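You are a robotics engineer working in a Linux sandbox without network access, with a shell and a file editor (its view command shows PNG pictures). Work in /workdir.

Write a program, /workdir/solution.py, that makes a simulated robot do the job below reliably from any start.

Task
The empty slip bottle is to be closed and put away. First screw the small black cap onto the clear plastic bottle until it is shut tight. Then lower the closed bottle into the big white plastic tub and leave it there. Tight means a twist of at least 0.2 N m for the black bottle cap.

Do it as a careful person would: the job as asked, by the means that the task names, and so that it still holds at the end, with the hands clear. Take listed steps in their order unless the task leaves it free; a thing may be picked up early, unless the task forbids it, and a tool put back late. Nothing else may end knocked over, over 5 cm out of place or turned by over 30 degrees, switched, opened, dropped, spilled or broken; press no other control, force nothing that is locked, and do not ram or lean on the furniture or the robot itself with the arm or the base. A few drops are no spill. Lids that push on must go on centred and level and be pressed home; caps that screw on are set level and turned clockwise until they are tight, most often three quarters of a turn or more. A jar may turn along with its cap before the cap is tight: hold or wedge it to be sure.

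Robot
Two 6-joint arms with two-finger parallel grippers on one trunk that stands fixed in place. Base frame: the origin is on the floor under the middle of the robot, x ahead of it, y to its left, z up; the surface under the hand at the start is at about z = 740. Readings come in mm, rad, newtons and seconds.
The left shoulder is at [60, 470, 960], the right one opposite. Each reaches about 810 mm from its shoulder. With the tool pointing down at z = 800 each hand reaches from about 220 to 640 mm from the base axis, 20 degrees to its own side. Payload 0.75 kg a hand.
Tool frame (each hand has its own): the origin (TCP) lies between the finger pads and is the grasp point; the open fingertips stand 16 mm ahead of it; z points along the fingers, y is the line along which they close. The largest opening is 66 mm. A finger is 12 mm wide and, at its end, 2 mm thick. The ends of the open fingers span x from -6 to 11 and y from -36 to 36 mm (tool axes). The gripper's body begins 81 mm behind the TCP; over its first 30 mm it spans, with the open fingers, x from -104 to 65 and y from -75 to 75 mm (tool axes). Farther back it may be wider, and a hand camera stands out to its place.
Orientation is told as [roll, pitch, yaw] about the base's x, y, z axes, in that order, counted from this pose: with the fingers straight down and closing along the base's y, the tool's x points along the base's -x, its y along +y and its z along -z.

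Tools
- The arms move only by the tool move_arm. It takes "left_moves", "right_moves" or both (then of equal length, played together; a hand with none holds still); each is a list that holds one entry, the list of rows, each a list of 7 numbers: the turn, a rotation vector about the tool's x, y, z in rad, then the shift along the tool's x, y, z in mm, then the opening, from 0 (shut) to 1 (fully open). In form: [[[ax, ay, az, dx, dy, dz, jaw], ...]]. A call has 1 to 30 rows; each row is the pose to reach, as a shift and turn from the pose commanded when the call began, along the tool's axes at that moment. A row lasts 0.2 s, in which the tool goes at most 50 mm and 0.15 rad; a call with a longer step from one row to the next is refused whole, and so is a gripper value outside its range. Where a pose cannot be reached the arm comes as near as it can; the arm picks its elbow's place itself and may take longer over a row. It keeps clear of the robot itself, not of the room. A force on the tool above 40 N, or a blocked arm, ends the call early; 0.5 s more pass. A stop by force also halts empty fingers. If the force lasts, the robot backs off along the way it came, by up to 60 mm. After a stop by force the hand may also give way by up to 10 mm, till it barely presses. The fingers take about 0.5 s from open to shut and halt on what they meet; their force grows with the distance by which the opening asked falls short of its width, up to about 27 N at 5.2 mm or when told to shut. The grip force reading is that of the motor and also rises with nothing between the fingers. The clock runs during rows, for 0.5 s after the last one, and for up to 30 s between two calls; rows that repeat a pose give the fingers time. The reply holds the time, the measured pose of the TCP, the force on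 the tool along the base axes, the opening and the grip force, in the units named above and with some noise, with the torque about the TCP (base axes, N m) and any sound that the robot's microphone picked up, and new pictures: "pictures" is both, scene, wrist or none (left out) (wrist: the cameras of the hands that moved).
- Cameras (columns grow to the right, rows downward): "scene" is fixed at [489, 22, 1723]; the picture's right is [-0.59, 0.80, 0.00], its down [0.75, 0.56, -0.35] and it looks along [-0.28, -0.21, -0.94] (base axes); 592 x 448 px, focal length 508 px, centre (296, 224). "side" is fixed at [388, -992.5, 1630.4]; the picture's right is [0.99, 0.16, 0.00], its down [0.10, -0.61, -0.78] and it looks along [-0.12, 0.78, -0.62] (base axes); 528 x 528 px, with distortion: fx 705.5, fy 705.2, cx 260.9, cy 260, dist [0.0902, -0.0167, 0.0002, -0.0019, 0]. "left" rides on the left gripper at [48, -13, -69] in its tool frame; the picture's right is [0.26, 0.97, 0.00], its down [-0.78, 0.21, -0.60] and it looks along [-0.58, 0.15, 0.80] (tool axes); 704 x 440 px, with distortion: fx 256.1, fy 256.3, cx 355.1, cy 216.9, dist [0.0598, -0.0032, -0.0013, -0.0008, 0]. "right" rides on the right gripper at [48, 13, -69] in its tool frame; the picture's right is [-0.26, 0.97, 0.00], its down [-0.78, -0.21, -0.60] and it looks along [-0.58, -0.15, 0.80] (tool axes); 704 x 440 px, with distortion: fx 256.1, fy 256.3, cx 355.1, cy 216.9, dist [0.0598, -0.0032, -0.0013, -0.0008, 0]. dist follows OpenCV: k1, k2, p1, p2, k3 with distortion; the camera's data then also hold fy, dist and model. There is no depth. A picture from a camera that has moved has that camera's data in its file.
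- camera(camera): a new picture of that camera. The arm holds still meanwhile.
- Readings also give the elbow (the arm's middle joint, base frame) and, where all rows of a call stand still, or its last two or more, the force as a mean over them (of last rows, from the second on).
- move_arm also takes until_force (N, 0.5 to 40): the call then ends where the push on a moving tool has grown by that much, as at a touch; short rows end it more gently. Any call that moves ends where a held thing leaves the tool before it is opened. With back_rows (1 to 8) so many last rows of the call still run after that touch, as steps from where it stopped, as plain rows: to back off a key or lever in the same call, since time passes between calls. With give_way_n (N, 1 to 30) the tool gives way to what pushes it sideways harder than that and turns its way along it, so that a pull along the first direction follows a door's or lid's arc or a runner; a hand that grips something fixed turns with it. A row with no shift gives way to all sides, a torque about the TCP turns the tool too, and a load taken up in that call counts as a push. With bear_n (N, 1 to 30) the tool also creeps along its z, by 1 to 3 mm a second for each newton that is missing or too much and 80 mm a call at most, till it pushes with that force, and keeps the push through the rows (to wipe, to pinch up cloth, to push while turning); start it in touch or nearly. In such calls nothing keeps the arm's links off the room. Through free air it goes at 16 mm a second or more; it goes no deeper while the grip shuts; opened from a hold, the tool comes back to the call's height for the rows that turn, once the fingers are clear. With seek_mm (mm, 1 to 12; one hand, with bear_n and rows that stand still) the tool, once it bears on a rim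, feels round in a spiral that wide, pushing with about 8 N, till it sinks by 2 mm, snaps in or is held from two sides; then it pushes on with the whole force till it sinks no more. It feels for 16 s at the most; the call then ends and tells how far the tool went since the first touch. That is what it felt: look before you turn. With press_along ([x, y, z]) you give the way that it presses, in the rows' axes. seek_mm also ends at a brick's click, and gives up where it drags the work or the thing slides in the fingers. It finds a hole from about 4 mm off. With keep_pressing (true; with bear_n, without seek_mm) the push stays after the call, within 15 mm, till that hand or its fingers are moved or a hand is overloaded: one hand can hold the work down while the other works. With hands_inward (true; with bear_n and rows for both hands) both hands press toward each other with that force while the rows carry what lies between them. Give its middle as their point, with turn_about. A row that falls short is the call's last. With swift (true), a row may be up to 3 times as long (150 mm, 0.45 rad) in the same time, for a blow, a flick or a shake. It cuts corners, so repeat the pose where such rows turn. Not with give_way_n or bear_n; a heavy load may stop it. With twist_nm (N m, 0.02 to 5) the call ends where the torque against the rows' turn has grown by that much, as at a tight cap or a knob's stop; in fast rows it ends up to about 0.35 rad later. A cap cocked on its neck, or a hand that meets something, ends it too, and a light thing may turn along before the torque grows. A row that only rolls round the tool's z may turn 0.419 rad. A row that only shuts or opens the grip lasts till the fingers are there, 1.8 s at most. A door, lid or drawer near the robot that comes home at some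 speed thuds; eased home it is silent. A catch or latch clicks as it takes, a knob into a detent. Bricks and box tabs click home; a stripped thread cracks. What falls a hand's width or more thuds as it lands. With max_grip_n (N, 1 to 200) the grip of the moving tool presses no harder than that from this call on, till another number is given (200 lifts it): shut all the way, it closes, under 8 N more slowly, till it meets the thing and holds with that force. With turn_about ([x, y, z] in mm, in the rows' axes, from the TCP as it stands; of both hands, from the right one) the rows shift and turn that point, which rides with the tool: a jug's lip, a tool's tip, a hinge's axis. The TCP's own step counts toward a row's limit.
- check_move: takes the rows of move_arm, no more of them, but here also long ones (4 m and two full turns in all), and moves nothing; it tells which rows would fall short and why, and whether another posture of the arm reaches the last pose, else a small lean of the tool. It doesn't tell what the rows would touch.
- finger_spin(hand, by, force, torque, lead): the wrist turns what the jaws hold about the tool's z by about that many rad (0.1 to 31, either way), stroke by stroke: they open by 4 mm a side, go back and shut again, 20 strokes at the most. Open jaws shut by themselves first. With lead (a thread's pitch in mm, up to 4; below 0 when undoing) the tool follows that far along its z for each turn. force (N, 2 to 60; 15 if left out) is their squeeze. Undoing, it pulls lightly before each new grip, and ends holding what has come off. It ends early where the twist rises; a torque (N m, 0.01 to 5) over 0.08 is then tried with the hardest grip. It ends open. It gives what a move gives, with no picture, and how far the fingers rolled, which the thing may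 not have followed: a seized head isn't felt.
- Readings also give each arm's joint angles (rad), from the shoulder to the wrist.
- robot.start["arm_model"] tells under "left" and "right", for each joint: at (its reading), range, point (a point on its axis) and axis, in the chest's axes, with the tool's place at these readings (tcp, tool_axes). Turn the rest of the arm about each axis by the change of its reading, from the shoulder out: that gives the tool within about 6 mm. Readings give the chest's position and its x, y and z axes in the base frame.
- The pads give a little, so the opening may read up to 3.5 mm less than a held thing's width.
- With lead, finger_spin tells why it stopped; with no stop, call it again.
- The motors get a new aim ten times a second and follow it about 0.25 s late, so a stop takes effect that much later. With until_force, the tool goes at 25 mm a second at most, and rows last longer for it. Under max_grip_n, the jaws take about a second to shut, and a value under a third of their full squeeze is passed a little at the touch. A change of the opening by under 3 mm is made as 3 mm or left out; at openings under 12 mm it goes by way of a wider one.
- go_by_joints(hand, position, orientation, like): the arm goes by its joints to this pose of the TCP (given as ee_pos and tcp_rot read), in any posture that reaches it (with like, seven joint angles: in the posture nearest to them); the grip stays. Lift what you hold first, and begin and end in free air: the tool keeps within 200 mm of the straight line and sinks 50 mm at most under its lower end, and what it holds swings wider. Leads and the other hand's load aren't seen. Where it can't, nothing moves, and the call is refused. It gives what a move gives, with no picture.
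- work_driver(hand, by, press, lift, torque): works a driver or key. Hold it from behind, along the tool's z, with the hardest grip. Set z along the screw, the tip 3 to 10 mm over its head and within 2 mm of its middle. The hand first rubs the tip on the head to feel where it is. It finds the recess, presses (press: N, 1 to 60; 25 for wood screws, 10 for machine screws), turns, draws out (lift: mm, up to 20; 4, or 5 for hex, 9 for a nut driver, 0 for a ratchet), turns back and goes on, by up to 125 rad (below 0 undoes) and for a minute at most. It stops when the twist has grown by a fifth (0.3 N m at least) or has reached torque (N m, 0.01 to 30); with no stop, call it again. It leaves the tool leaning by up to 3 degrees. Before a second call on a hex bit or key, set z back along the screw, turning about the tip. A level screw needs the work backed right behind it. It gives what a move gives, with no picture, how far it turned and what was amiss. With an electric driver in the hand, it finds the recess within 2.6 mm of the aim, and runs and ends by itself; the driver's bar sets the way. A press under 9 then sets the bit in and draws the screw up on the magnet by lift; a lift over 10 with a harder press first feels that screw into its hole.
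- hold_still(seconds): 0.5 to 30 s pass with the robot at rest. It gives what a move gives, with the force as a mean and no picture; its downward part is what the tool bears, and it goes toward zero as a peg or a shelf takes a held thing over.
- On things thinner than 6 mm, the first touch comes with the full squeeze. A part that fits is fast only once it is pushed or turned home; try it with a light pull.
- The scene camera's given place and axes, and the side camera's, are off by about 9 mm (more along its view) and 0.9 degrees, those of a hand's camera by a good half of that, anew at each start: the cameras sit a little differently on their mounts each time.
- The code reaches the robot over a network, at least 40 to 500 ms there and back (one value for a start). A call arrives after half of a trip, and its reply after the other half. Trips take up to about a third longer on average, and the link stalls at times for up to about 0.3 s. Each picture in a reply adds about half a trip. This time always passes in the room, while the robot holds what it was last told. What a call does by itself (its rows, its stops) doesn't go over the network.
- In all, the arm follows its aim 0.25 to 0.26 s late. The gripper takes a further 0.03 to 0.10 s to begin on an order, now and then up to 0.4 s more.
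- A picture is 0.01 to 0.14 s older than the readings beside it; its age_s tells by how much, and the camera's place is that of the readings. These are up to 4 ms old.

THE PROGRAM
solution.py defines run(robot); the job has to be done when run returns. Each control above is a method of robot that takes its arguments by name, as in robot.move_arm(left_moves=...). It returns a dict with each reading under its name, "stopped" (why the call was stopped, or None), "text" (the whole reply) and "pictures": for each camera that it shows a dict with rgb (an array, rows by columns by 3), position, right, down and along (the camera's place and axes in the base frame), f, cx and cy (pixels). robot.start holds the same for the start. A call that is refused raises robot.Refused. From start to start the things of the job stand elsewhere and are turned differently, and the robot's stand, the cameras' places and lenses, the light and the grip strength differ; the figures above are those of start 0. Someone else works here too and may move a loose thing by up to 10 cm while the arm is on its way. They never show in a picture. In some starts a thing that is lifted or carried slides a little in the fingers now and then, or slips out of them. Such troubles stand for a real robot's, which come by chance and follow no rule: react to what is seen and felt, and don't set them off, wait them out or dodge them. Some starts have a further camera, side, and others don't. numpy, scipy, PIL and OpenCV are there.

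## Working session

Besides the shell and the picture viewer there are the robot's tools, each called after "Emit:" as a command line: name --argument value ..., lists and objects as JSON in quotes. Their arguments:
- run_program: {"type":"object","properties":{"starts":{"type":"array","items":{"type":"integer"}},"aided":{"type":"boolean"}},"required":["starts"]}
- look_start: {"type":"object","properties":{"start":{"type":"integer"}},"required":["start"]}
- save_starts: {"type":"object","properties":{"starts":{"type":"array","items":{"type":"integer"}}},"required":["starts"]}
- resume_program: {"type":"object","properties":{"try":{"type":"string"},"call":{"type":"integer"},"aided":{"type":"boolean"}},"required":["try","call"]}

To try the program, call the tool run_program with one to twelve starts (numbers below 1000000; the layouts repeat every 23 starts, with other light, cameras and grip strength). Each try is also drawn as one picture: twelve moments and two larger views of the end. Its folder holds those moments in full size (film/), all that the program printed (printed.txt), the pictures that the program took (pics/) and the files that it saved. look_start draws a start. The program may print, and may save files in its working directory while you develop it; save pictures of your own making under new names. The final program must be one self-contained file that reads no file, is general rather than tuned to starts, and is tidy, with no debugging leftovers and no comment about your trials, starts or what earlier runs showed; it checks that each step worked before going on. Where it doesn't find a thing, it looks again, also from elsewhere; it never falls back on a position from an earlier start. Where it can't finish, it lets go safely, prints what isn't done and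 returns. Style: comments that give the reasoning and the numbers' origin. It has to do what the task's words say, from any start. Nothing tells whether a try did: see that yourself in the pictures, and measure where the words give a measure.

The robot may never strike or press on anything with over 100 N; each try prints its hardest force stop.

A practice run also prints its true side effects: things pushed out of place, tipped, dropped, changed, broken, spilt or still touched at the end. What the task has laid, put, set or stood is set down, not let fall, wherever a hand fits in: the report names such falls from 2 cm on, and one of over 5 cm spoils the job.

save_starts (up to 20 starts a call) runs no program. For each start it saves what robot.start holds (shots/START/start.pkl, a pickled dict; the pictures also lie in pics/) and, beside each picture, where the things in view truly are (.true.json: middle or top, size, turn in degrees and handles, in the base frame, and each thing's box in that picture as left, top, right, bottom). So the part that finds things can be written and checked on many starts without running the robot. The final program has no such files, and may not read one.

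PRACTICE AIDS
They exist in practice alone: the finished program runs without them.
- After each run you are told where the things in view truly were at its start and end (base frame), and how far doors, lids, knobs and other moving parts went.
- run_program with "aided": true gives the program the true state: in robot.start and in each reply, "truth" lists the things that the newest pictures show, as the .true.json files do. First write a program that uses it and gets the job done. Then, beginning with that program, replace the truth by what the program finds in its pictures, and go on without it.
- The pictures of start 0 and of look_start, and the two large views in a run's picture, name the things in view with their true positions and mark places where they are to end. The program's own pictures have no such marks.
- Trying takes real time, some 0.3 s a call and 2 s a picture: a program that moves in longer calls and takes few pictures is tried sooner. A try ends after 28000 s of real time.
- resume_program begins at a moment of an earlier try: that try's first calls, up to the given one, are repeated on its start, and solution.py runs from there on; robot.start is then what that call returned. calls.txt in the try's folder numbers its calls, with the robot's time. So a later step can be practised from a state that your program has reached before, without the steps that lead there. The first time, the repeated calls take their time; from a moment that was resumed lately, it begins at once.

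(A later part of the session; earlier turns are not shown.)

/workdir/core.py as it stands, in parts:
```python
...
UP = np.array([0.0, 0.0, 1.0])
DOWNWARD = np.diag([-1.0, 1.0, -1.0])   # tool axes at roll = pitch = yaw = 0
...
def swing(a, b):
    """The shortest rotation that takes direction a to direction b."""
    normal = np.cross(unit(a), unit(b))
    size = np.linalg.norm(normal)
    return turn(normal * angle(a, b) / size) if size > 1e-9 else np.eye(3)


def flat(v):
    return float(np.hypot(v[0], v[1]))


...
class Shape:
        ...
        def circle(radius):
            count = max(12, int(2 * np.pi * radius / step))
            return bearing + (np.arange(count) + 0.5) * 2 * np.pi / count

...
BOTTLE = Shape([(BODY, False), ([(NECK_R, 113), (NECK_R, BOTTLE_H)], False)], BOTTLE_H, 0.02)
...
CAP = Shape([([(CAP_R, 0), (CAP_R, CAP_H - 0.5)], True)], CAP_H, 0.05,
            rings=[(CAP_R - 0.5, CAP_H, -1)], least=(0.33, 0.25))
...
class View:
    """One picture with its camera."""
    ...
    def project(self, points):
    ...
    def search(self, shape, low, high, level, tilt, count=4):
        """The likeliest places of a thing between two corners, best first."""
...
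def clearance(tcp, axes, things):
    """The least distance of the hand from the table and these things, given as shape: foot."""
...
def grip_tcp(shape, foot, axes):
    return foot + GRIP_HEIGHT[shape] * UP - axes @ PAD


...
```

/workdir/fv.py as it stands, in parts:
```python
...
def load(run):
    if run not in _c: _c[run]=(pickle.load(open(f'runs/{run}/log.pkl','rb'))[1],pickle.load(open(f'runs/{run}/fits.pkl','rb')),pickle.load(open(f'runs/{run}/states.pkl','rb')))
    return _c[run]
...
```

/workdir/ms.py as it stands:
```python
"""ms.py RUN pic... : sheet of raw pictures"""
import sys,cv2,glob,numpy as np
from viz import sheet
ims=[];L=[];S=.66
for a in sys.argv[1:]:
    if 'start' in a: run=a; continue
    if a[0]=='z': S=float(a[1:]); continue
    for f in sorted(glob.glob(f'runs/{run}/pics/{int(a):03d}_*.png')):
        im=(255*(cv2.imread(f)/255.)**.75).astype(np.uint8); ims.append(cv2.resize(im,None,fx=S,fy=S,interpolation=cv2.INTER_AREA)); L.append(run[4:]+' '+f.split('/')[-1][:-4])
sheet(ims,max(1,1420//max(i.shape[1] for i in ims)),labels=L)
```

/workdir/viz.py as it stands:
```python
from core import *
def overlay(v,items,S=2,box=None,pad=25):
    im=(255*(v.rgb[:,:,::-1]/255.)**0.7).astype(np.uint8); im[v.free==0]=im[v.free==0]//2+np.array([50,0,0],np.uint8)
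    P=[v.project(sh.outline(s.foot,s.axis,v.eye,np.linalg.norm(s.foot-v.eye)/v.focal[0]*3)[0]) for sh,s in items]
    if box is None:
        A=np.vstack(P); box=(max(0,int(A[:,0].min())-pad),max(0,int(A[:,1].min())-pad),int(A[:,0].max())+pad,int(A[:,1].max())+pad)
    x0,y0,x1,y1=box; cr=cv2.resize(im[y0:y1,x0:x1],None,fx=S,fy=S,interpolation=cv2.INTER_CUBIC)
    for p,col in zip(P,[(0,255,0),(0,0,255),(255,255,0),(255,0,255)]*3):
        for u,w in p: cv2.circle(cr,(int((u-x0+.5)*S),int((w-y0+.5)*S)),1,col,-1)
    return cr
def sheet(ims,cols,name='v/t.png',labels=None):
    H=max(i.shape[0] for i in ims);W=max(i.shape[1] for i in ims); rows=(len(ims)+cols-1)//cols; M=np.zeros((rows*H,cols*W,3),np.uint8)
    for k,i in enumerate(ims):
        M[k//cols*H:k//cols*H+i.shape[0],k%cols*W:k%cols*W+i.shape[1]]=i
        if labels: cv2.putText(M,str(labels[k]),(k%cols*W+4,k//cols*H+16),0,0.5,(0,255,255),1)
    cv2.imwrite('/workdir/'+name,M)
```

Emit:
run_program --starts '[214,215,216,217,218,219,220,221,222,223,224,225]'

```text
start 214: the program ran to its end; ended at 384 s after 193 calls; force stops 0; side effects: none; picture: runs/041_start214/film.png
truly, at the start (base frame, mm): slip bottle middle [350.0, -14.0, 804.0], turned 127.0 degrees; reclaim tub middle [522.0, -326.0, 805.0], turned -73.0 degrees; black bottle cap middle [360.0, 90.0, 747.0], turned -90.0 degrees; wire scoring tool middle [473.0, 209.0, 746.0], turned -86.0 degrees
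truly, at the end (base frame, mm): slip bottle middle [522.0, -327.0, 809.0], turned -27.0 degrees; reclaim tub middle [523.0, -326.0, 805.0], turned -73.0 degrees; black bottle cap middle [521.0, -327.0, 869.0], turned -118.0 degrees; slip brush middle [468.0, 420.0, 746.0], turned -93.0 degrees; wooden spoon middle [512.0, 350.0, 747.0], turned -89.0 degrees; wire scoring tool middle [473.0, 209.0, 746.0], turned -86.0 degrees
Setback: the cap did not go down over the neck
The cap is tight: it has had a twist of 0.28 N m.
The closed bottle stands in the tub.

start 215: the program ran to its end; ended at 340 s after 194 calls; force stops 0; side effects: none; picture: runs/041_start215/film.png
truly, at the start (base frame, mm): slip bottle middle [391.0, -11.0, 804.0], turned -179.0 degrees; reclaim tub middle [410.0, -251.0, 805.0], turned -44.0 degrees; black bottle cap middle [410.0, 90.0, 747.0], turned -90.0 degrees; wire scoring tool middle [523.0, 209.0, 746.0], turned -86.0 degrees
truly, at the end (base frame, mm): slip bottle middle [411.0, -251.0, 808.0], turned 64.0 degrees; reclaim tub middle [410.0, -251.0, 805.0], turned -44.0 degrees; black bottle cap middle [411.0, -251.0, 869.0], turned -44.0 degrees; slip brush middle [518.0, 420.0, 746.0], turned -93.0 degrees
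The cap is tight: it has had a twist of 0.27 N m.
The closed bottle stands in the tub.

start 216: the program ran to its end; ended at 237 s after 120 calls; force stops 0; side effects: none; picture: runs/041_start216/film.png
truly, at the start (base frame, mm): slip bottle middle [285.0, 96.0, 804.0], turned -1.0 degrees; reclaim tub middle [414.0, -137.0, 805.0], turned -96.0 degrees; black bottle cap middle [360.0, 140.0, 747.0], turned -90.0 degrees; wire scoring tool middle [473.0, 259.0, 746.0], turned -86.0 degrees; wooden spoon middle [512.0, 400.0, 747.0], turned -89.0 degrees; slip brush middle [468.0, 470.0, 746.0], turned -93.0 degrees
truly, at the end (base frame, mm): slip bottle middle [415.0, -137.0, 808.0], turned -86.0 degrees; reclaim tub middle [414.0, -137.0, 805.0], turned -96.0 degrees; black bottle cap middle [415.0, -137.0, 869.0], turned -3.0 degrees; slip brush middle [468.0, 470.0, 746.0], turned -93.0 degrees; wire scoring tool middle [473.0, 259.0, 746.0], turned -86.0 degrees; wooden spoon middle [512.0, 400.0, 747.0], turned -89.0 degrees
Setback: the bottle is not where it was seen before
The cap is tight: it has had a twist of 0.31 N m.
The closed bottle stands in the tub.

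start 217: the program ran to its end; ended at 291 s after 146 calls; force stops 1, the hardest at 40 N; side effects: none; picture: runs/041_start217/film.png
truly, at the start (base frame, mm): slip bottle middle [484.0, 96.0, 804.0], turned -75.0 degrees; reclaim tub middle [491.0, -126.0, 805.0], turned -3.0 degrees; black bottle cap middle [360.0, 190.0, 747.0], turned -90.0 degrees; wire scoring tool middle [473.0, 309.0, 746.0], turned -86.0 degrees
truly, at the end (base frame, mm): slip bottle middle [488.0, -127.0, 809.0], turned 146.0 degrees; reclaim tub middle [491.0, -126.0, 805.0], turned -3.0 degrees; wire scoring tool middle [473.0, 309.0, 746.0], turned -86.0 degrees; slip brush middle [468.0, 520.0, 746.0], turned -93.0 degrees; wooden spoon middle [512.0, 450.0, 747.0], turned -89.0 degrees; black bottle cap middle [488.0, -127.0, 869.0], turned -119.0 degrees
Setback: the bottle is not where it was seen before
The cap is tight: it has had a twist of 0.28 N m.
The closed bottle stands in the tub.

start 218: the program ran to its end; ended at 216 s after 107 calls; force stops 0; side effects: none; picture: runs/041_start218/film.png
truly, at the start (base frame, mm): slip bottle middle [288.0, 7.0, 804.0], turned -58.0 degrees; reclaim tub middle [453.0, -212.0, 805.0], turned -125.0 degrees; black bottle cap middle [360.0, 140.0, 747.0], turned -90.0 degrees; wire scoring tool middle [473.0, 259.0, 746.0], turned -86.0 degrees
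truly, at the end (base frame, mm): slip bottle middle [451.0, -214.0, 808.0], turned -130.0 degrees; reclaim tub middle [453.0, -212.0, 805.0], turned -125.0 degrees; black bottle cap middle [451.0, -214.0, 869.0], turned -17.0 degrees; slip brush middle [468.0, 470.0, 746.0], turned -93.0 degrees; wire scoring tool middle [473.0, 259.0, 746.0], turned -86.0 degrees; wooden spoon middle [512.0, 400.0, 747.0], turned -89.0 degrees
The cap is tight: it has had a twist of 0.31 N m.
The closed bottle stands in the tub.

start 219: the program ran to its end; ended at 301 s after 168 calls; force stops 1, the hardest at 40 N; side effects: none; picture: runs/041_start219/film.png
truly, at the start (base frame, mm): slip bottle middle [498.0, -19.0, 804.0], turned -26.0 degrees; reclaim tub middle [463.0, -208.0, 805.0], turned -42.0 degrees; black bottle cap middle [410.0, 140.0, 747.0], turned -90.0 degrees; wire scoring tool middle [523.0, 259.0, 746.0], turned -86.0 degrees
truly, at the end (base frame, mm): slip bottle middle [462.0, -208.0, 808.0], turned -146.0 degrees; reclaim tub middle [463.0, -208.0, 805.0], turned -42.0 degrees; black bottle cap middle [462.0, -208.0, 869.0], turned -54.0 degrees; slip brush middle [518.0, 470.0, 746.0], turned -93.0 degrees; wire scoring tool middle [523.0, 259.0, 746.0], turned -86.0 degrees; wooden spoon middle [562.0, 400.0, 747.0], turned -89.0 degrees
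The cap is tight: it has had a twist of 0.31 N m.
The closed bottle stands in the tub.

start 220: the program ran to its end; ended at 225 s after 119 calls; force stops 0; side effects: none; picture: runs/041_start220/film.png
truly, at the start (base frame, mm): slip bottle middle [400.0, 170.0, 804.0], turned -138.0 degrees; reclaim tub middle [276.0, -25.0, 805.0], turned 28.0 degrees; black bottle cap middle [310.0, 190.0, 747.0], turned -90.0 degrees; wire scoring tool middle [423.0, 309.0, 746.0], turned -86.0 degrees
truly, at the end (base frame, mm): slip bottle middle [276.0, -18.0, 808.0], turned 176.0 degrees; reclaim tub middle [276.0, -25.0, 805.0], turned 28.0 degrees; wire scoring tool middle [423.0, 309.0, 746.0], turned -86.0 degrees; slip brush middle [418.0, 520.0, 746.0], turned -93.0 degrees; wooden spoon middle [462.0, 450.0, 747.0], turned -89.0 degrees
The cap is tight: it has had a twist of 0.33 N m.
The closed bottle stands in the tub.

start 221: the program ran to its end; ended at 279 s after 144 calls; force stops 1, the hardest at 40 N; side effects: none; picture: runs/041_start221/film.png
truly, at the start (base frame, mm): slip bottle middle [266.0, 109.0, 804.0], turned 164.0 degrees; reclaim tub middle [419.0, -183.0, 805.0], turned -77.0 degrees; black bottle cap middle [310.0, 190.0, 747.0], turned -90.0 degrees; wire scoring tool middle [423.0, 309.0, 746.0], turned -86.0 degrees
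truly, at the end (base frame, mm): slip bottle middle [423.0, -183.0, 808.0], turned 17.0 degrees; reclaim tub middle [419.0, -183.0, 805.0], turned -77.0 degrees; black bottle cap middle [423.0, -183.0, 869.0], turned -116.0 degrees; wire scoring tool middle [423.0, 309.0, 746.0], turned -86.0 degrees; slip brush middle [418.0, 520.0, 746.0], turned -93.0 degrees; wooden spoon middle [462.0, 450.0, 747.0], turned -89.0 degrees
The cap is tight: it has had a twist of 0.31 N m.
The closed bottle stands in the tub.

start 222: the program ran to its end; ended at 276 s after 129 calls; force stops 1, the hardest at 40 N; side effects: none; picture: runs/041_start222/film.png
truly, at the start (base frame, mm): slip bottle middle [414.0, -69.0, 804.0], turned -157.0 degrees; reclaim tub middle [362.0, -314.0, 805.0], turned -98.0 degrees; black bottle cap middle [410.0, 90.0, 747.0], turned -90.0 degrees; wire scoring tool middle [523.0, 209.0, 746.0], turned -86.0 degrees
truly, at the end (base frame, mm): slip bottle middle [358.0, -317.0, 808.0], turned 100.0 degrees; reclaim tub middle [362.0, -314.0, 805.0], turned -98.0 degrees; black bottle cap middle [358.0, -317.0, 869.0], turned -41.0 degrees; slip brush middle [518.0, 420.0, 746.0], turned -93.0 degrees
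The cap is tight: it has had a twist of 0.25 N m.
The closed bottle stands in the tub.

start 223: the program ran to its end; ended at 317 s after 155 calls; force stops 0; side effects: none; picture: runs/041_start223/film.png
truly, at the start (base frame, mm): slip bottle middle [352.0, -24.0, 804.0], turned -86.0 degrees; reclaim tub middle [524.0, -160.0, 805.0], turned 172.0 degrees; black bottle cap middle [360.0, 140.0, 747.0], turned -90.0 degrees; wire scoring tool middle [473.0, 259.0, 746.0], turned -86.0 degrees
truly, at the end (base frame, mm): slip bottle middle [520.0, -158.0, 809.0], turned 101.0 degrees; reclaim tub middle [524.0, -160.0, 805.0], turned 172.0 degrees; slip brush middle [468.0, 470.0, 746.0], turned -93.0 degrees; wire scoring tool middle [473.0, 259.0, 746.0], turned -86.0 degrees; wooden spoon middle [512.0, 400.0, 747.0], turned -89.0 degrees; black bottle cap middle [520.0, -158.0, 869.0], turned -130.0 degrees
The cap is tight: it has had a twist of 0.23 N m.
The closed bottle stands in the tub.

start 224: the program ran to its end; ended at 519 s after 230 calls; force stops 0; side effects: none; picture: runs/041_start224/film.png
truly, at the start (base frame, mm): slip bottle middle [425.0, -44.0, 804.0], turned 15.0 degrees; reclaim tub middle [486.0, -288.0, 805.0], turned 98.0 degrees; black bottle cap middle [310.0, 90.0, 747.0], turned -90.0 degrees; wire scoring tool middle [423.0, 209.0, 746.0], turned -86.0 degrees
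truly, at the end (base frame, mm): slip bottle middle [486.0, -291.0, 809.0], turned -80.0 degrees; reclaim tub middle [486.0, -288.0, 805.0], turned 98.0 degrees; black bottle cap middle [486.0, -291.0, 869.0], turned -148.0 degrees; slip brush middle [418.0, 420.0, 746.0], turned -93.0 degrees; wooden spoon middle [462.0, 350.0, 747.0], turned -89.0 degrees; wire scoring tool middle [423.0, 209.0, 746.0], turned -86.0 degrees; black engobe brush middle [418.0, 650.0, 746.0], turned -88.0 degrees
Setback: something stands too near the cap
Setback: the bottle is not where it was seen before
Setback: something stands too near the cap
Setback: something stands too near the cap
The cap is tight: it has had a twist of 0.28 N m.
The closed bottle stands in the tub.

start 225: the program ran to its end; ended at 200 s after 107 calls; force stops 0; side effects: none; picture: runs/041_start225/film.png
truly, at the start (base frame, mm): slip bottle middle [304.0, 11.0, 804.0], turned 85.0 degrees; reclaim tub middle [320.0, -218.0, 805.0], turned -88.0 degrees; black bottle cap middle [360.0, 140.0, 747.0], turned -90.0 degrees; wire scoring tool middle [473.0, 259.0, 746.0], turned -86.0 degrees
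truly, at the end (base frame, mm): slip bottle middle [323.0, -218.0, 808.0], turned 10.0 degrees; reclaim tub middle [320.0, -218.0, 805.0], turned -88.0 degrees; black bottle cap middle [323.0, -218.0, 869.0], turned -28.0 degrees; slip brush middle [468.0, 470.0, 746.0], turned -93.0 degrees; wire scoring tool middle [473.0, 259.0, 746.0], turned -86.0 degrees; wooden spoon middle [512.0, 400.0, 747.0], turned -89.0 degrees
The cap is tight: it has had a twist of 0.29 N m.
The closed bottle stands in the tub.
```

View /workdir/runs/041_start220/film.png

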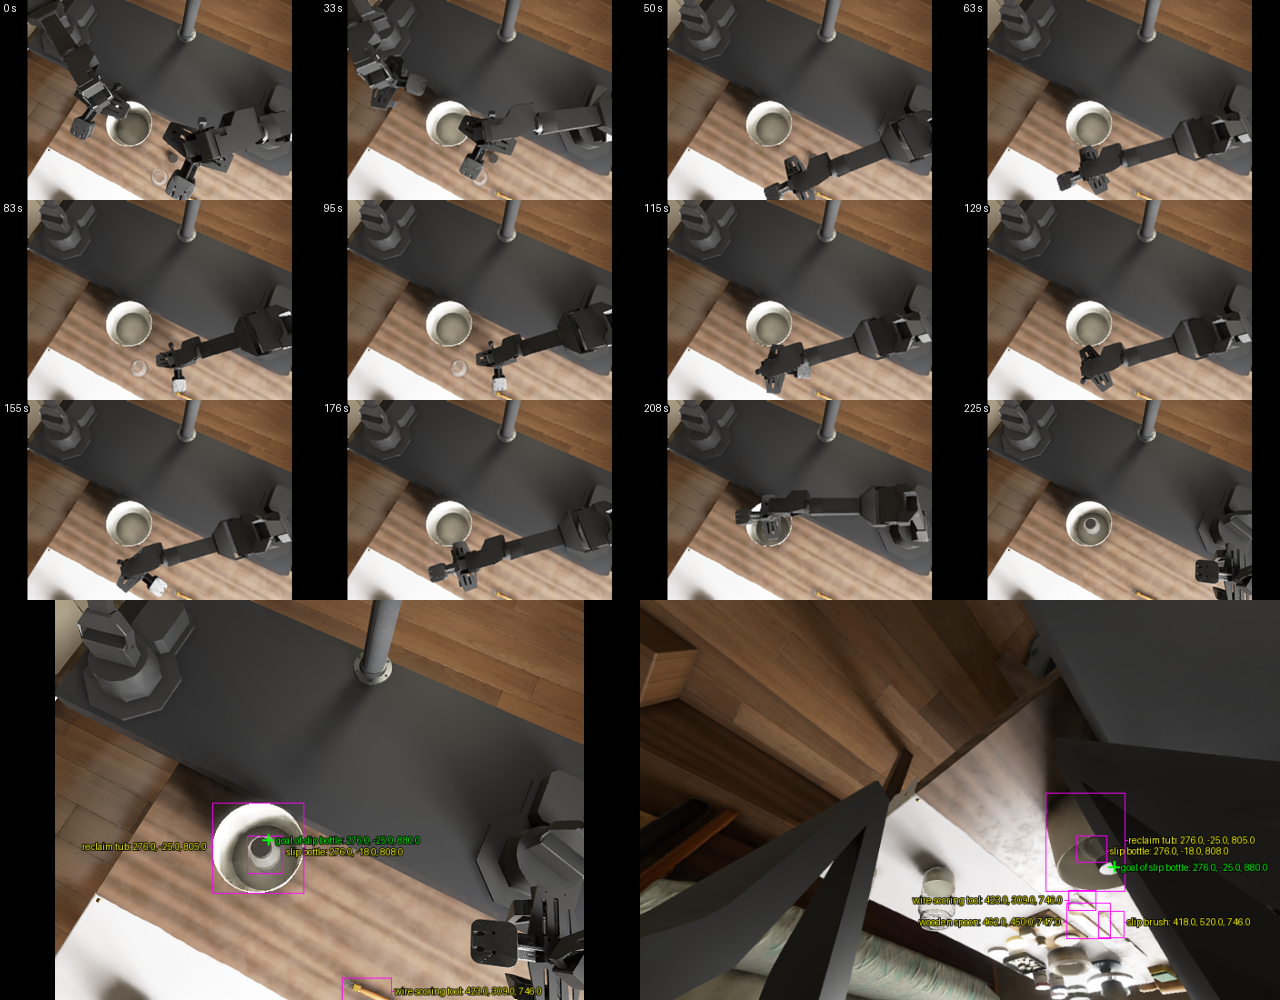

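View /workdir/runs/041_start224/film.png

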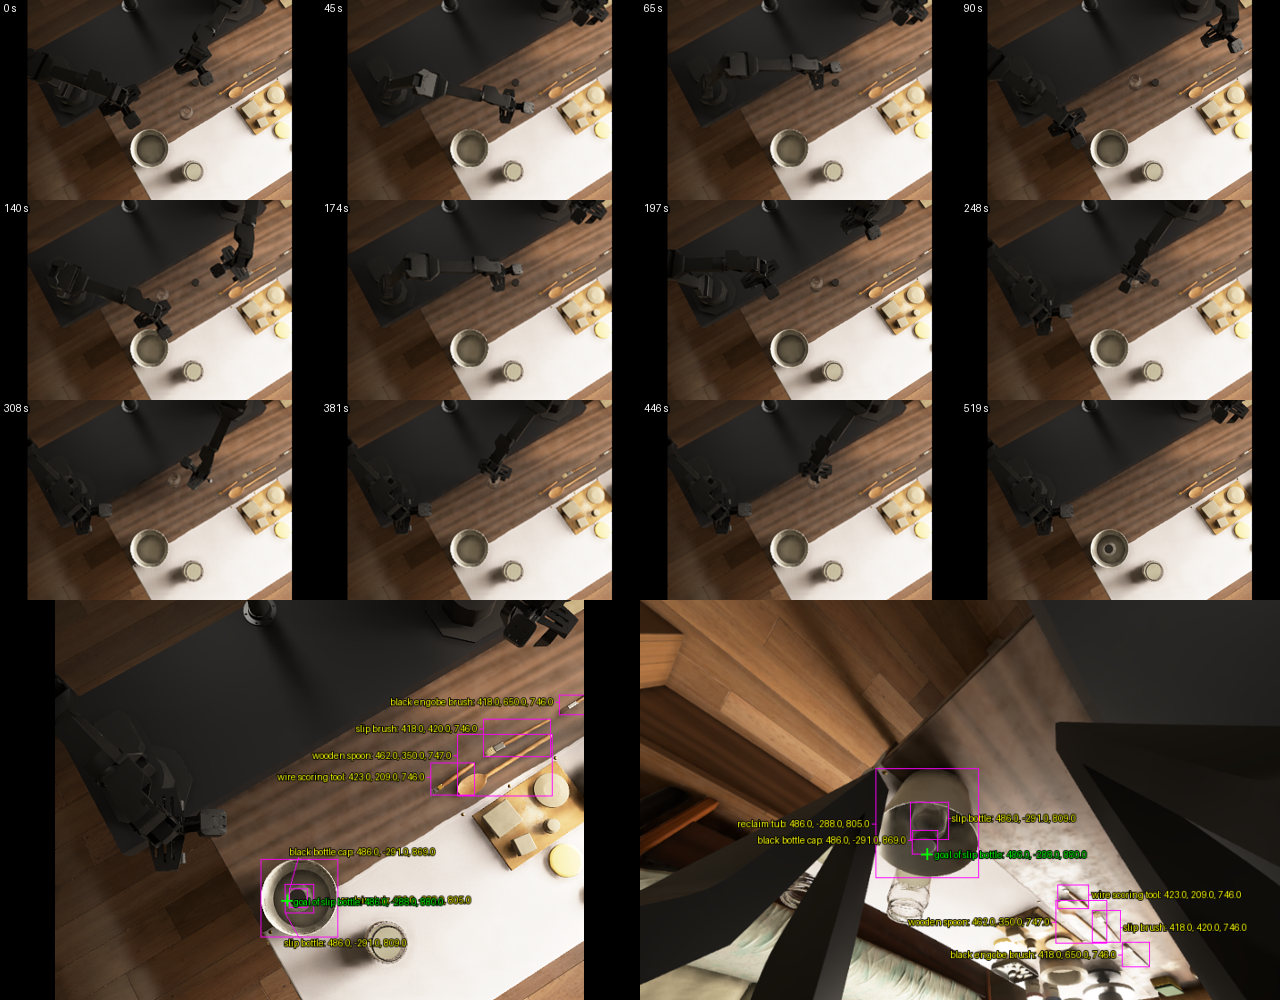

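```bash
cd /workdir; for s in 214 224; do ls runs/041_start$s/pics | grep png | tr '\n' ' '; echo; done
```

```text
000_left.png 000_right.png 000_scene.png 000_side.png 003_scene.png 004_side.png 005_left.png 006_right.png 012_right.png 014_right.png 017_right.png 019_right.png 022_right.png 024_right.png 027_right.png 030_right.png 033_right.png 039_right.png 042_right.png 046_left.png 049_left.png 051_left.png 054_left.png 056_left.png 059_left.png 062_left.png 068_left.png 070_left.png 073_left.png 075_left.png 085_scene.png 086_side.png 087_left.png 088_right.png 097_left.png 103_scene.png 104_side.png 105_left.png 106_right.png 111_left.png 113_left.png 116_left.png 118_left.png 122_left.png 126_left.png 129_left.png 131_left.png 133_left.png 151_left.png 155_left.png 157_left.png 160_left.png 187_left.png 189_left.png 192_right.png 194_right.png 197_right.png 199_right.png 201_right.png 204_right.png 205_scene.png 206_side.png 207_left.png 208_right.png 212_right.png 214_right.png 216_right.png 221_right.png 224_right.png 
000_left.png 000_right.png 000_scene.png 000_side.png 003_scene.png 004_side.png 005_left.png 006_right.png 012_right.png 014_right.png 017_right.png 021_right.png 024_right.png 030_right.png 033_right.png 037_left.png 041_scene.png 042_side.png 043_left.png 044_right.png 048_left.png 052_scene.png 053_side.png 054_left.png 055_right.png 060_right.png 063_right.png 065_right.png 069_right.png 072_right.png 078_right.png 080_right.png 085_left.png 089_scene.png 090_side.png 091_left.png 092_right.png 097_left.png 099_left.png 102_left.png 104_left.png 106_left.png 110_left.png 112_left.png 118_left.png 120_left.png 123_left.png 127_scene.png 128_side.png 129_left.png 130_right.png 136_left.png 138_left.png 141_left.png 143_left.png 145_left.png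 147_left.png 150_left.png 152_left.png 155_left.png 160_left.png 162_left.png 164_left.png 166_left.png 183_left.png 188_left.png 190_left.png 192_left.png 229_left.png 232_left.png 236_right.png 238_right.png 240_right.png 244_right.png 245_scene.png 246_side.png 247_left.png 248_right.png 251_right.png 253_right.png 256_right.png 261_right.png 263_right.png 
```

```bash
cd /workdir; ls runs/041_start220/film; ls runs/041_start220/pics | grep png | tail -3; python3 - <<'E'
import cv2,glob,numpy as np
from viz import sheet
ims=[];L=[]
for a in (3,41,52,89,127):
    im=cv2.imread(f'runs/041_start224/pics/{a:03d}_scene.png'); im=(255*(im/255.)**.7).astype(np.uint8)
    ims.append(cv2.resize(im[90:330,200:480],None,fx=1.6,fy=1.6,interpolation=cv2.INTER_CUBIC)); L.append(f'224 {a}')
f=sorted(glob.glob('runs/041_start220/pics/*left.png'))[-1]
im=cv2.imread(f); ims.append(cv2.resize(im[20:404,128:576],(448,384))); L.append('220 last')
sheet(ims,3,labels=L)
E
```

```text
00_0s.png
01_33s.png
02_50s.png
03_63s.png
04_83s.png
05_95s.png
06_115s.png
07_129s.png
08_155s.png
09_176s.png
10_208s.png
11_225s.png
134_left.png
139_left.png
142_left.png
```

View /workdir/v/t.png

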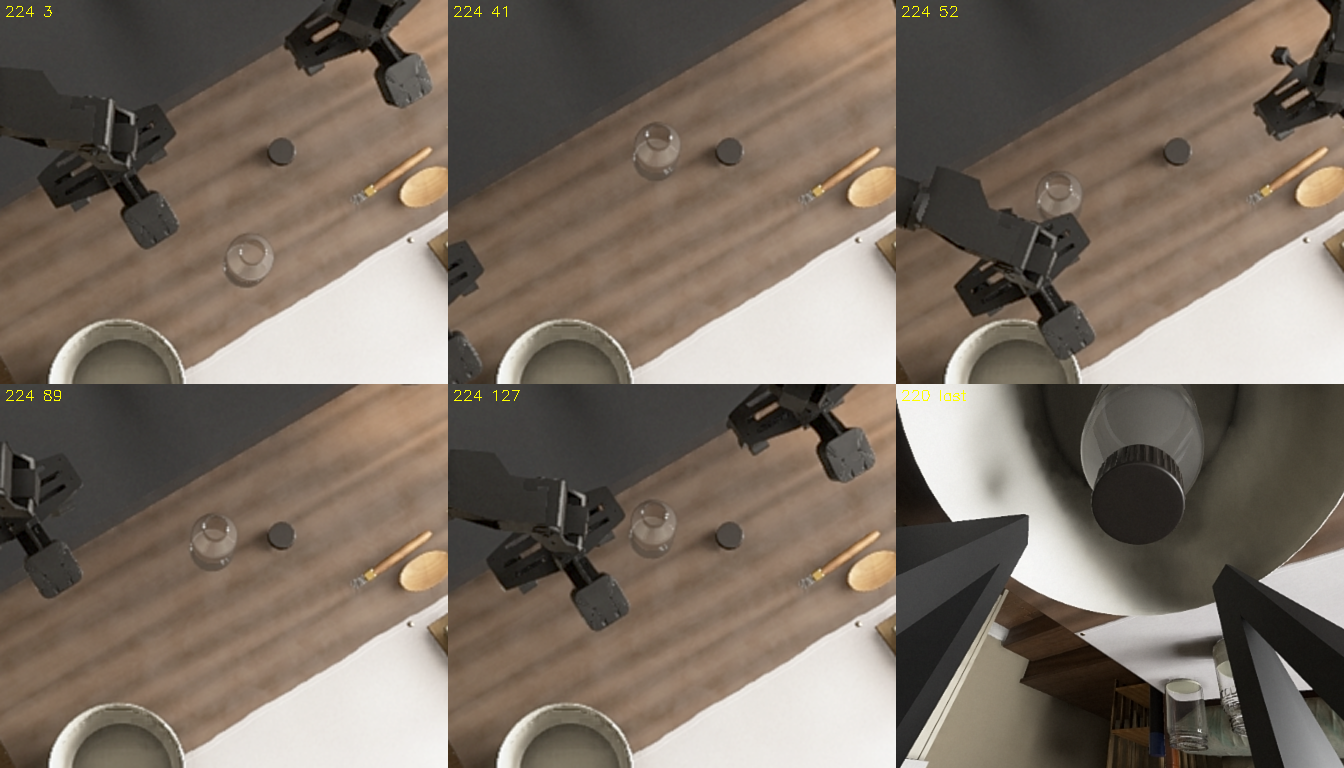

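```bash
cd /workdir; cat t205.py | head -30; cat runs/041_start224/pics/041_scene.json | head -c 900; echo; cat runs/041_start224/pics/037_left.json | head -c 900
```

```text
import json,sys
from PIL import Image
from core import *
np.set_printoptions(precision=1,suppress=True)
ims=[]
for n in (133,137,193):
    p=json.load(open(f'runs/029_start205/pics/{n}_right.json')); p['rgb']=np.array(Image.open(f'runs/029_start205/pics/{n}_right.png').convert('RGB'))
    v=View(p); v.free[215:]=0
    place=np.array([448.,-145,739])
    found=v.search(TUB,place[:2]-60,place[:2]+60,739,0.02)
    im=p['rgb'][...,::-1].copy()
    print(n,'eye',v.eye,'along',v.axes[:,2]*100)
    for k,f in enumerate(found):
        print('  ',f.foot,np.degrees(angle(f.axis,UP)).round(1),round(f.score,2),round(f.share,2))
        if k<2:
            for q in v.project(TUB.outline(f.foot,f.axis,v.eye,6)[0]): cv2.circle(im,tuple(np.rint(q).astype(int)),1,[(0,0,255),(255,0,0)][k],-1)
    ims.append(im)
cv2.imwrite('v/t.png',np.vstack([np.hstack(ims[:2]),np.hstack([ims[2],0*ims[2]])]))
{"position": [547.6, -237.5, 2158.8], "right": [0.5251, 0.851, 0.0], "down": [0.8336, -0.5144, -0.2012], "along": [-0.1712, 0.1057, -0.9795], "f": 614.4, "cx": 296.0, "cy": 224.0, "age_s": 0.032}
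{"position": [281.1, 140.3, 994.1], "right": [0.716, 0.6981, 0.0021], "down": [0.5628, -0.5791, 0.5898], "along": [0.413, -0.4211, -0.8076], "f": 256.1, "cx": 355.1, "cy": 216.9, "fy": 256.3, "dist": [0.0598, -0.0032, -0.0013, -0.0008, 0], "model": "radial", "age_s": 0.051}
```

```bash
cd /workdir; python3 ms.py 041_start224 z0.6 33 37 48 80 85 123 136 138; 
```

```text
(no output)
```

View /workdir/v/t.png

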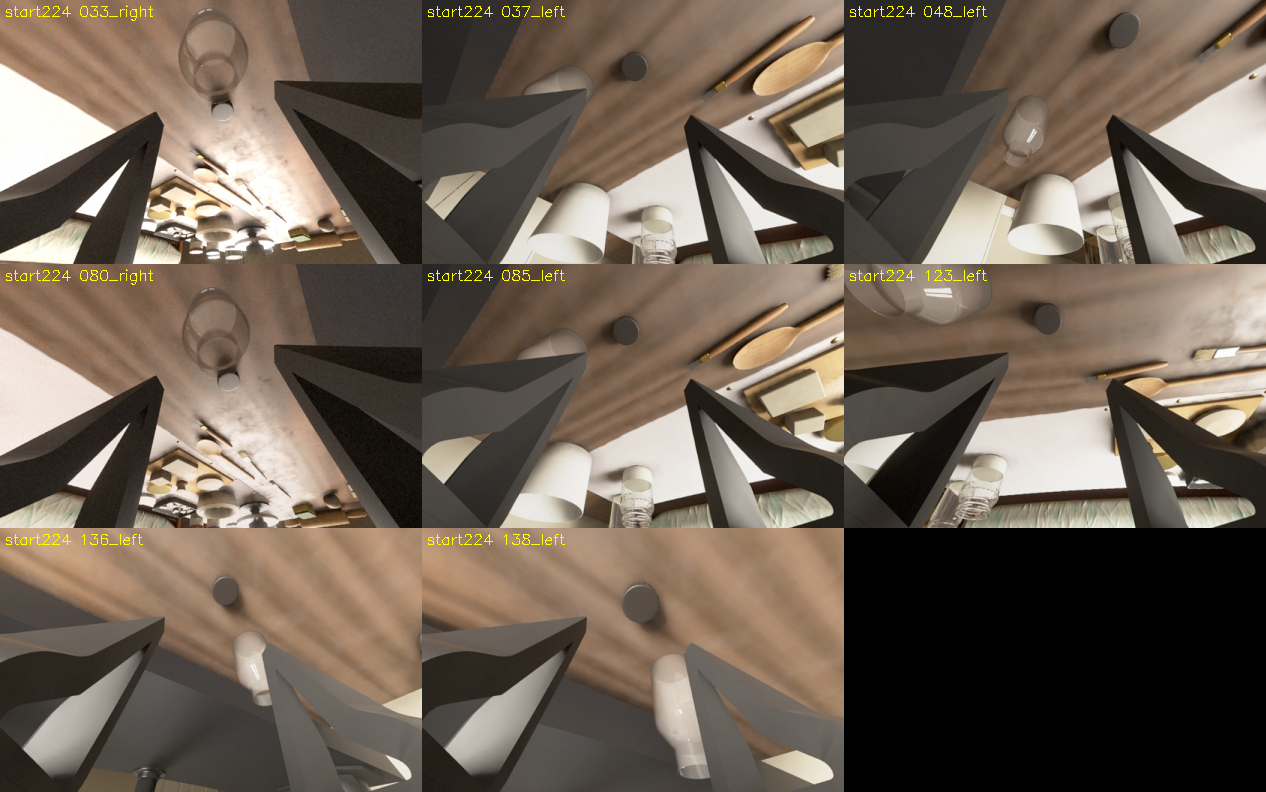

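```bash
cd /workdir; cat > t224.py <<'E'
import json,sys,glob
from PIL import Image
from core import *
np.set_printoptions(precision=0,suppress=True)
def V(run,n):
    f=glob.glob(f'runs/{run}/pics/{n:03d}_*.json')[0]; p=json.load(open(f)); p['rgb']=np.array(Image.open(f[:-4]+'png').convert('RGB')); return View(p),f.split('/')[-1]
run=sys.argv[1]
for n in map(int,sys.argv[2:]):
    v,name=V(run,n); hand='left' in name or 'right' in name
    out=[]
    for sh in (BOTTLE,CAP):
        f=v.search(sh,(200,-150),(480,200),739,0.06 if hand else 0.02)[0]; out.append(f)
    print(name,*[f'{f.foot} {f.score:.2f}/{f.share:.2f}' for f in out],'gap %.0f'%flat(out[0].foot-out[1].foot))
E
OMP_NUM_THREADS=1 python3 t224.py 041_start224 3 4 5 6 33 37 41 42 43 44 52 53 54 55 80 85 89 90 91 92 127 128 129 130; echo; OMP_NUM_THREADS=1 python3 t224.py 040_start213 3 4 5 6 32 36 39 44 45 46 47
```

```text
003_scene.json [434. -11. 746.] 0.73/1.00 [317. 126. 735.] 0.83/1.00 gap 180
004_side.json [423. -46. 740.] 0.79/1.00 [306.  92. 735.] 0.90/1.00 gap 181
005_left.json [463.   2. 731.] 0.47/1.00 [331. 100. 731.] 0.62/1.00 gap 164
006_right.json [422. -57. 732.] 0.62/1.00 [309.  84. 724.] 0.87/0.73 gap 181
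033_right.json [260. -25. 744.] 0.80/1.00 [311.  76. 733.] 0.75/1.00 gap 113
037_left.json [274.   2. 734.] 0.52/1.00 [324.  96. 736.] 0.61/1.00 gap 107
041_scene.json [270.  28. 739.] 0.66/1.00 [317. 126. 735.] 0.83/1.00 gap 109
042_side.json [262. -11. 743.] 0.65/1.00 [306.  92. 735.] 0.93/1.00 gap 112
043_left.json [452. 193. 731.] 0.33/1.00 [440. 197. 741.] 0.22/1.00 gap 13
044_right.json [ 487. -143.  730.] 0.45/1.00 [ 494. -124.  739.] 0.38/1.00 gap 20
052_scene.json [295. -65. 741.] 0.62/1.00 [317. 126. 735.] 0.83/1.00 gap 193
053_side.json [ 286. -101.  741.] 0.68/1.00 [307.  88. 738.] 0.60/1.00 gap 190
054_left.json [451. 184. 734.] 0.27/1.00 [451. 211. 734.] 0.35/1.00 gap 27
055_right.json [488. -76. 740.] 0.39/1.00 [ 474. -140.  742.] 0.18/1.00 gap 66
080_right.json [272. -24. 744.] 0.82/1.00 [311.  77. 733.] 0.81/1.00 gap 108
085_left.json [285.   8. 752.] 0.48/1.00 [324.  95. 735.] 0.65/1.00 gap 95
089_scene.json [281.  28. 740.] 0.64/1.00 [317. 126. 735.] 0.82/1.00 gap 105
090_side.json [274. -12. 744.] 0.73/1.00 [306.  92. 735.] 0.92/1.00 gap 108
091_left.json [299.   2. 735.] 0.67/1.00 [337.  98. 736.] 0.79/1.00 gap 103
092_right.json [272. -22. 736.] 0.87/1.00 [306.  69. 744.] 0.64/1.00 gap 98
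127_scene.json [258.  28. 739.] 0.74/1.00 [317. 126. 735.] 0.82/1.00 gap 115
128_side.json [249.  -9. 740.] 0.68/1.00 [306.  92. 735.] 0.91/1.00 gap 116
129_left.json [273.   3. 731.] 0.77/0.47 [333.  99. 732.] 0.68/1.00 gap 113
130_right.json [486.  -6. 725.] 0.55/1.00 [310.  84. 724.] 0.77/0.86 gap 198

003_scene.json [343. -29. 743.] 0.78/1.00 [346. 154. 742.] 0.56/1.00 gap 182
004_side.json [359. -36. 743.] 0.65/1.00 [362. 146. 737.] 0.78/1.00 gap 181
005_left.json [343. -42. 739.] 0.71/1.00 [347. 140. 731.] 0.84/1.00 gap 181
006_right.json [343. -39. 737.] 0.88/1.00 [357. 148. 733.] 0.77/1.00 gap 188
032_right.json [278.  33. 741.] 0.88/1.00 [356. 139. 729.] 0.78/1.00 gap 132
036_left.json [283.  31. 745.] 0.58/1.00 [350. 138. 746.] 0.65/1.00 gap 126
039_left.json [ 254. -145.  747.] 0.44/0.68 [353. 140. 743.] 0.71/1.00 gap 302
044_scene.json [277.  48. 738.] 0.87/1.00 [346. 153. 735.] 0.77/1.00 gap 126
045_side.json [289.  41. 735.] 0.55/1.00 [362. 145. 737.] 0.75/1.00 gap 127
046_left.json [486. 176. 753.] 0.43/1.00 [354. 130. 744.] 0.77/1.00 gap 140
047_right.json [ 498. -134.  742.] 0.33/1.00 [ 476. -149.  741.] 0.21/1.00 gap 27
```

```bash
cd /workdir; cat > t225.py <<'E'
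from core import *
np.set_printoptions(precision=0,suppress=True,linewidth=200)
cap=np.array([350.,100,739]); asides=np.arange(0,3.15,.2)
print('aside   ',' '.join(f'{a:4.1f}' for a in asides))
for gap in (70,80,90,100,110,120,130,140,150,160,180):
    row=[]
    for a in asides:
        axes=DOWNWARD; b=cap+gap*np.array([np.cos(a),np.sin(a),0])
        row.append(clearance(grip_tcp(CAP,cap,axes),axes,{BOTTLE:b}))
    print(f'gap {gap:3d} ',' '.join(f'{r:4.0f}' for r in row))
E
python3 t225.py
```

```text
aside     0.0  0.2  0.4  0.6  0.8  1.0  1.2  1.4  1.6  1.8  2.0  2.2  2.4  2.6  2.8  3.0
gap  70   -14  -15  -17   -9   -9  -14  -23  -27  -28  -26  -22  -10  -10  -21  -25  -23
gap  80   -16  -13   -9   -6   -0  -16  -32  -29  -28  -28  -27  -11   -4  -16  -22  -19
gap  90   -14  -13   -9    2    3  -12  -23  -19  -18  -19  -21   -8    3   -8  -13   -9
gap 100   -16  -13   -9    3    9   -5  -13   -9   -8  -10  -12   -2   10    1   -3    1
gap 110   -14  -16   -8    6   16    3   -3    1    2   -1   -2    6   19   10    7   11
gap 120    -9   -9   -3   11   24   12    7   11   12    9    8   15   28   20   17   21
gap 130    -1   -4    3   17   32   21   17   20   22   19   17   24   36   30   27   31
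gap 140     4    3    7   23   41   31   27   30   32   28   27   33   45   39   37   41
gap 150    13   11   16   31   50   41   37   40   42   38   37   43   54   49   47   51
gap 160    23   21   25   39   55   51   47   50   52   48   47   53   55   55   55   55
gap 180    43   40   44   55   55   55   55   55   55   55   55   55   55   55   55   55
```

```bash
cd /workdir; cat > t226.py <<'E'
import json,sys,glob
from PIL import Image
from core import *
from viz import sheet
np.set_printoptions(precision=0,suppress=True)
def V(run,n):
    f=glob.glob(f'runs/{run}/pics/{n:03d}_*.json')[0]; p=json.load(open(f)); p['rgb']=np.array(Image.open(f[:-4]+'png').convert('RGB')); return View(p),f.split('/')[-1]
ims=[];L=[]
for run,n,cap in (('041_start224',136,(310,90)),('041_start224',42,(310,90)),('041_start224',41,(310,90)),('040_start213',44,(360,140))):
    v,name=V(run,n)
    f=v.search(CAP,np.array(cap)-50,np.array(cap)+50,739,0.02)[0]
    if 'left' in name:
        b=v.search(BOTTLE,(220,-50),(320,50),739,0.06)[0]; R=swing(b.axis,UP); print(b.foot,b.axis*100,b.score)
        v.eye=R@(v.eye-f.foot)+f.foot; v.axes=R@v.axes
    v.eye=v.eye+np.r_[cap,739]-f.foot
    im=(255*(v.rgb[...,::-1]/255.)**.55).astype(np.uint8).copy()
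    for x,c in ((170,(0,255,0)),(200,(0,0,255)),(230,(255,0,0))):
        for q in v.project(np.array([[x,y,739] for y in range(-300,300,12)],float)): cv2.circle(im,tuple(np.rint(q).astype(int)),1,c,-1)
    ims.append(im); L.append(name+str(v.eye))
sheet(ims,2,labels=L)
E
OMP_NUM_THREADS=1 python3 t226.py
```

```text
[264.  -1. 742.] [  8.  -3. 100.] 0.4564259460437646
```

View /workdir/v/t.png

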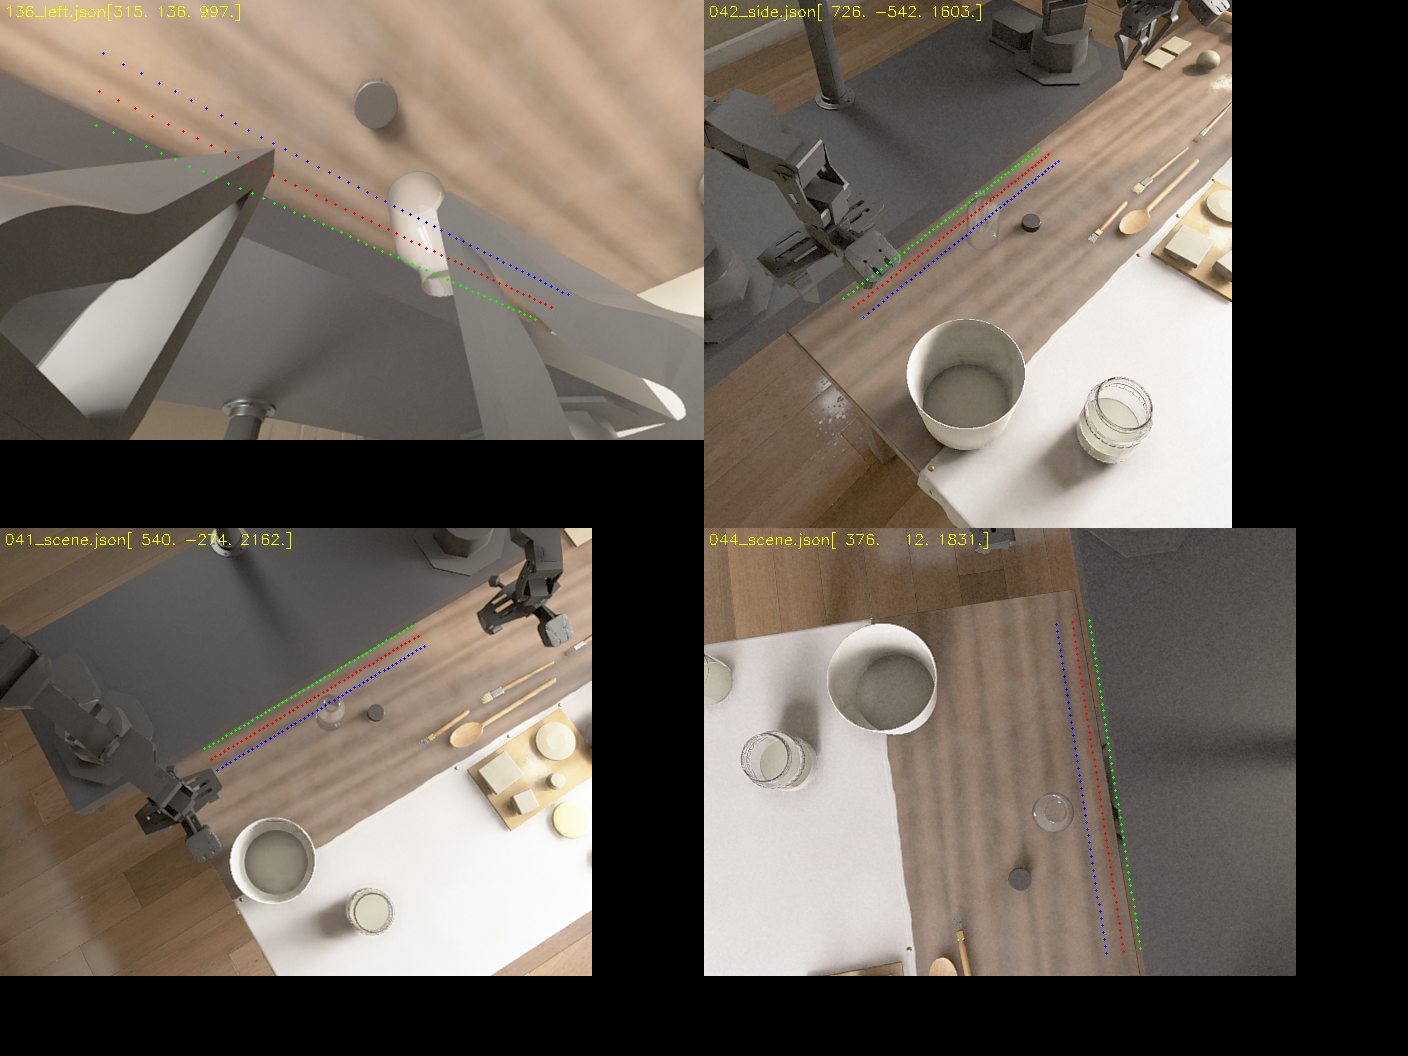

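```bash
cd /workdir; python3 ms.py 041_start214 z0.66 62 68 70 73 75 87 131 133; sed -n '55,82p' runs/041_start214/calls.txt | tr '\n' ';'; for n in 062 068 070 073 075 087 126 129 131 133; do python3 -c "
import json;p=json.load(open('runs/041_start214/pics/${n}_left.json'));print($((10#$n)),p['position'],p['along'])"; done
```

```text
55 118.9 s move_arm;56 119.8 s move_arm;57 121.7 s move_arm;58 122.6 s move_arm;59 124.7 s move_arm;60 125.5 s move_arm;61 128.0 s move_arm;62 129.8 s move_arm;63 132.0 s move_arm;64 133.7 s move_arm;65 135.9 s move_arm;66 139.2 s move_arm;67 142.2 s move_arm;68 142.4 s camera;69 142.9 s camera;70 143.9 s move_arm;71 144.9 s move_arm;72 160.2 s move_arm;73 163.2 s move_arm;74 165.3 s move_arm;75 167.0 s move_arm;76 168.3 s move_arm;77 170.2 s move_arm;78 171.0 s move_arm;79 173.2 s move_arm;80 175.7 s move_arm;81 177.9 s move_arm;82 180.2 s move_arm;62 [318.1, 120.3, 838.3] [0.4964, -0.3893, -0.7759]
68 [282.6, -54.5, 1001.2] [-0.1672, 0.5247, -0.8347]
70 [283.3, -54.1, 982.3] [-0.183, 0.5342, -0.8254]
73 [284.6, -54.3, 968.9] [-0.1904, 0.5435, -0.8176]
75 [283.5, -56.4, 963.4] [-0.1898, 0.54, -0.82]
87 [281.9, 318.7, 1099.5] [0.5806, 0.1339, -0.8031]
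126 [283.8, -53.1, 1001.6] [-0.1713, 0.5254, -0.8335]
129 [282.7, -54.6, 983.0] [-0.1857, 0.5345, -0.8246]
131 [283.6, -55.1, 972.5] [-0.1922, 0.539, -0.8201]
133 [283.7, -56.1, 963.9] [-0.1904, 0.5409, -0.8192]
```

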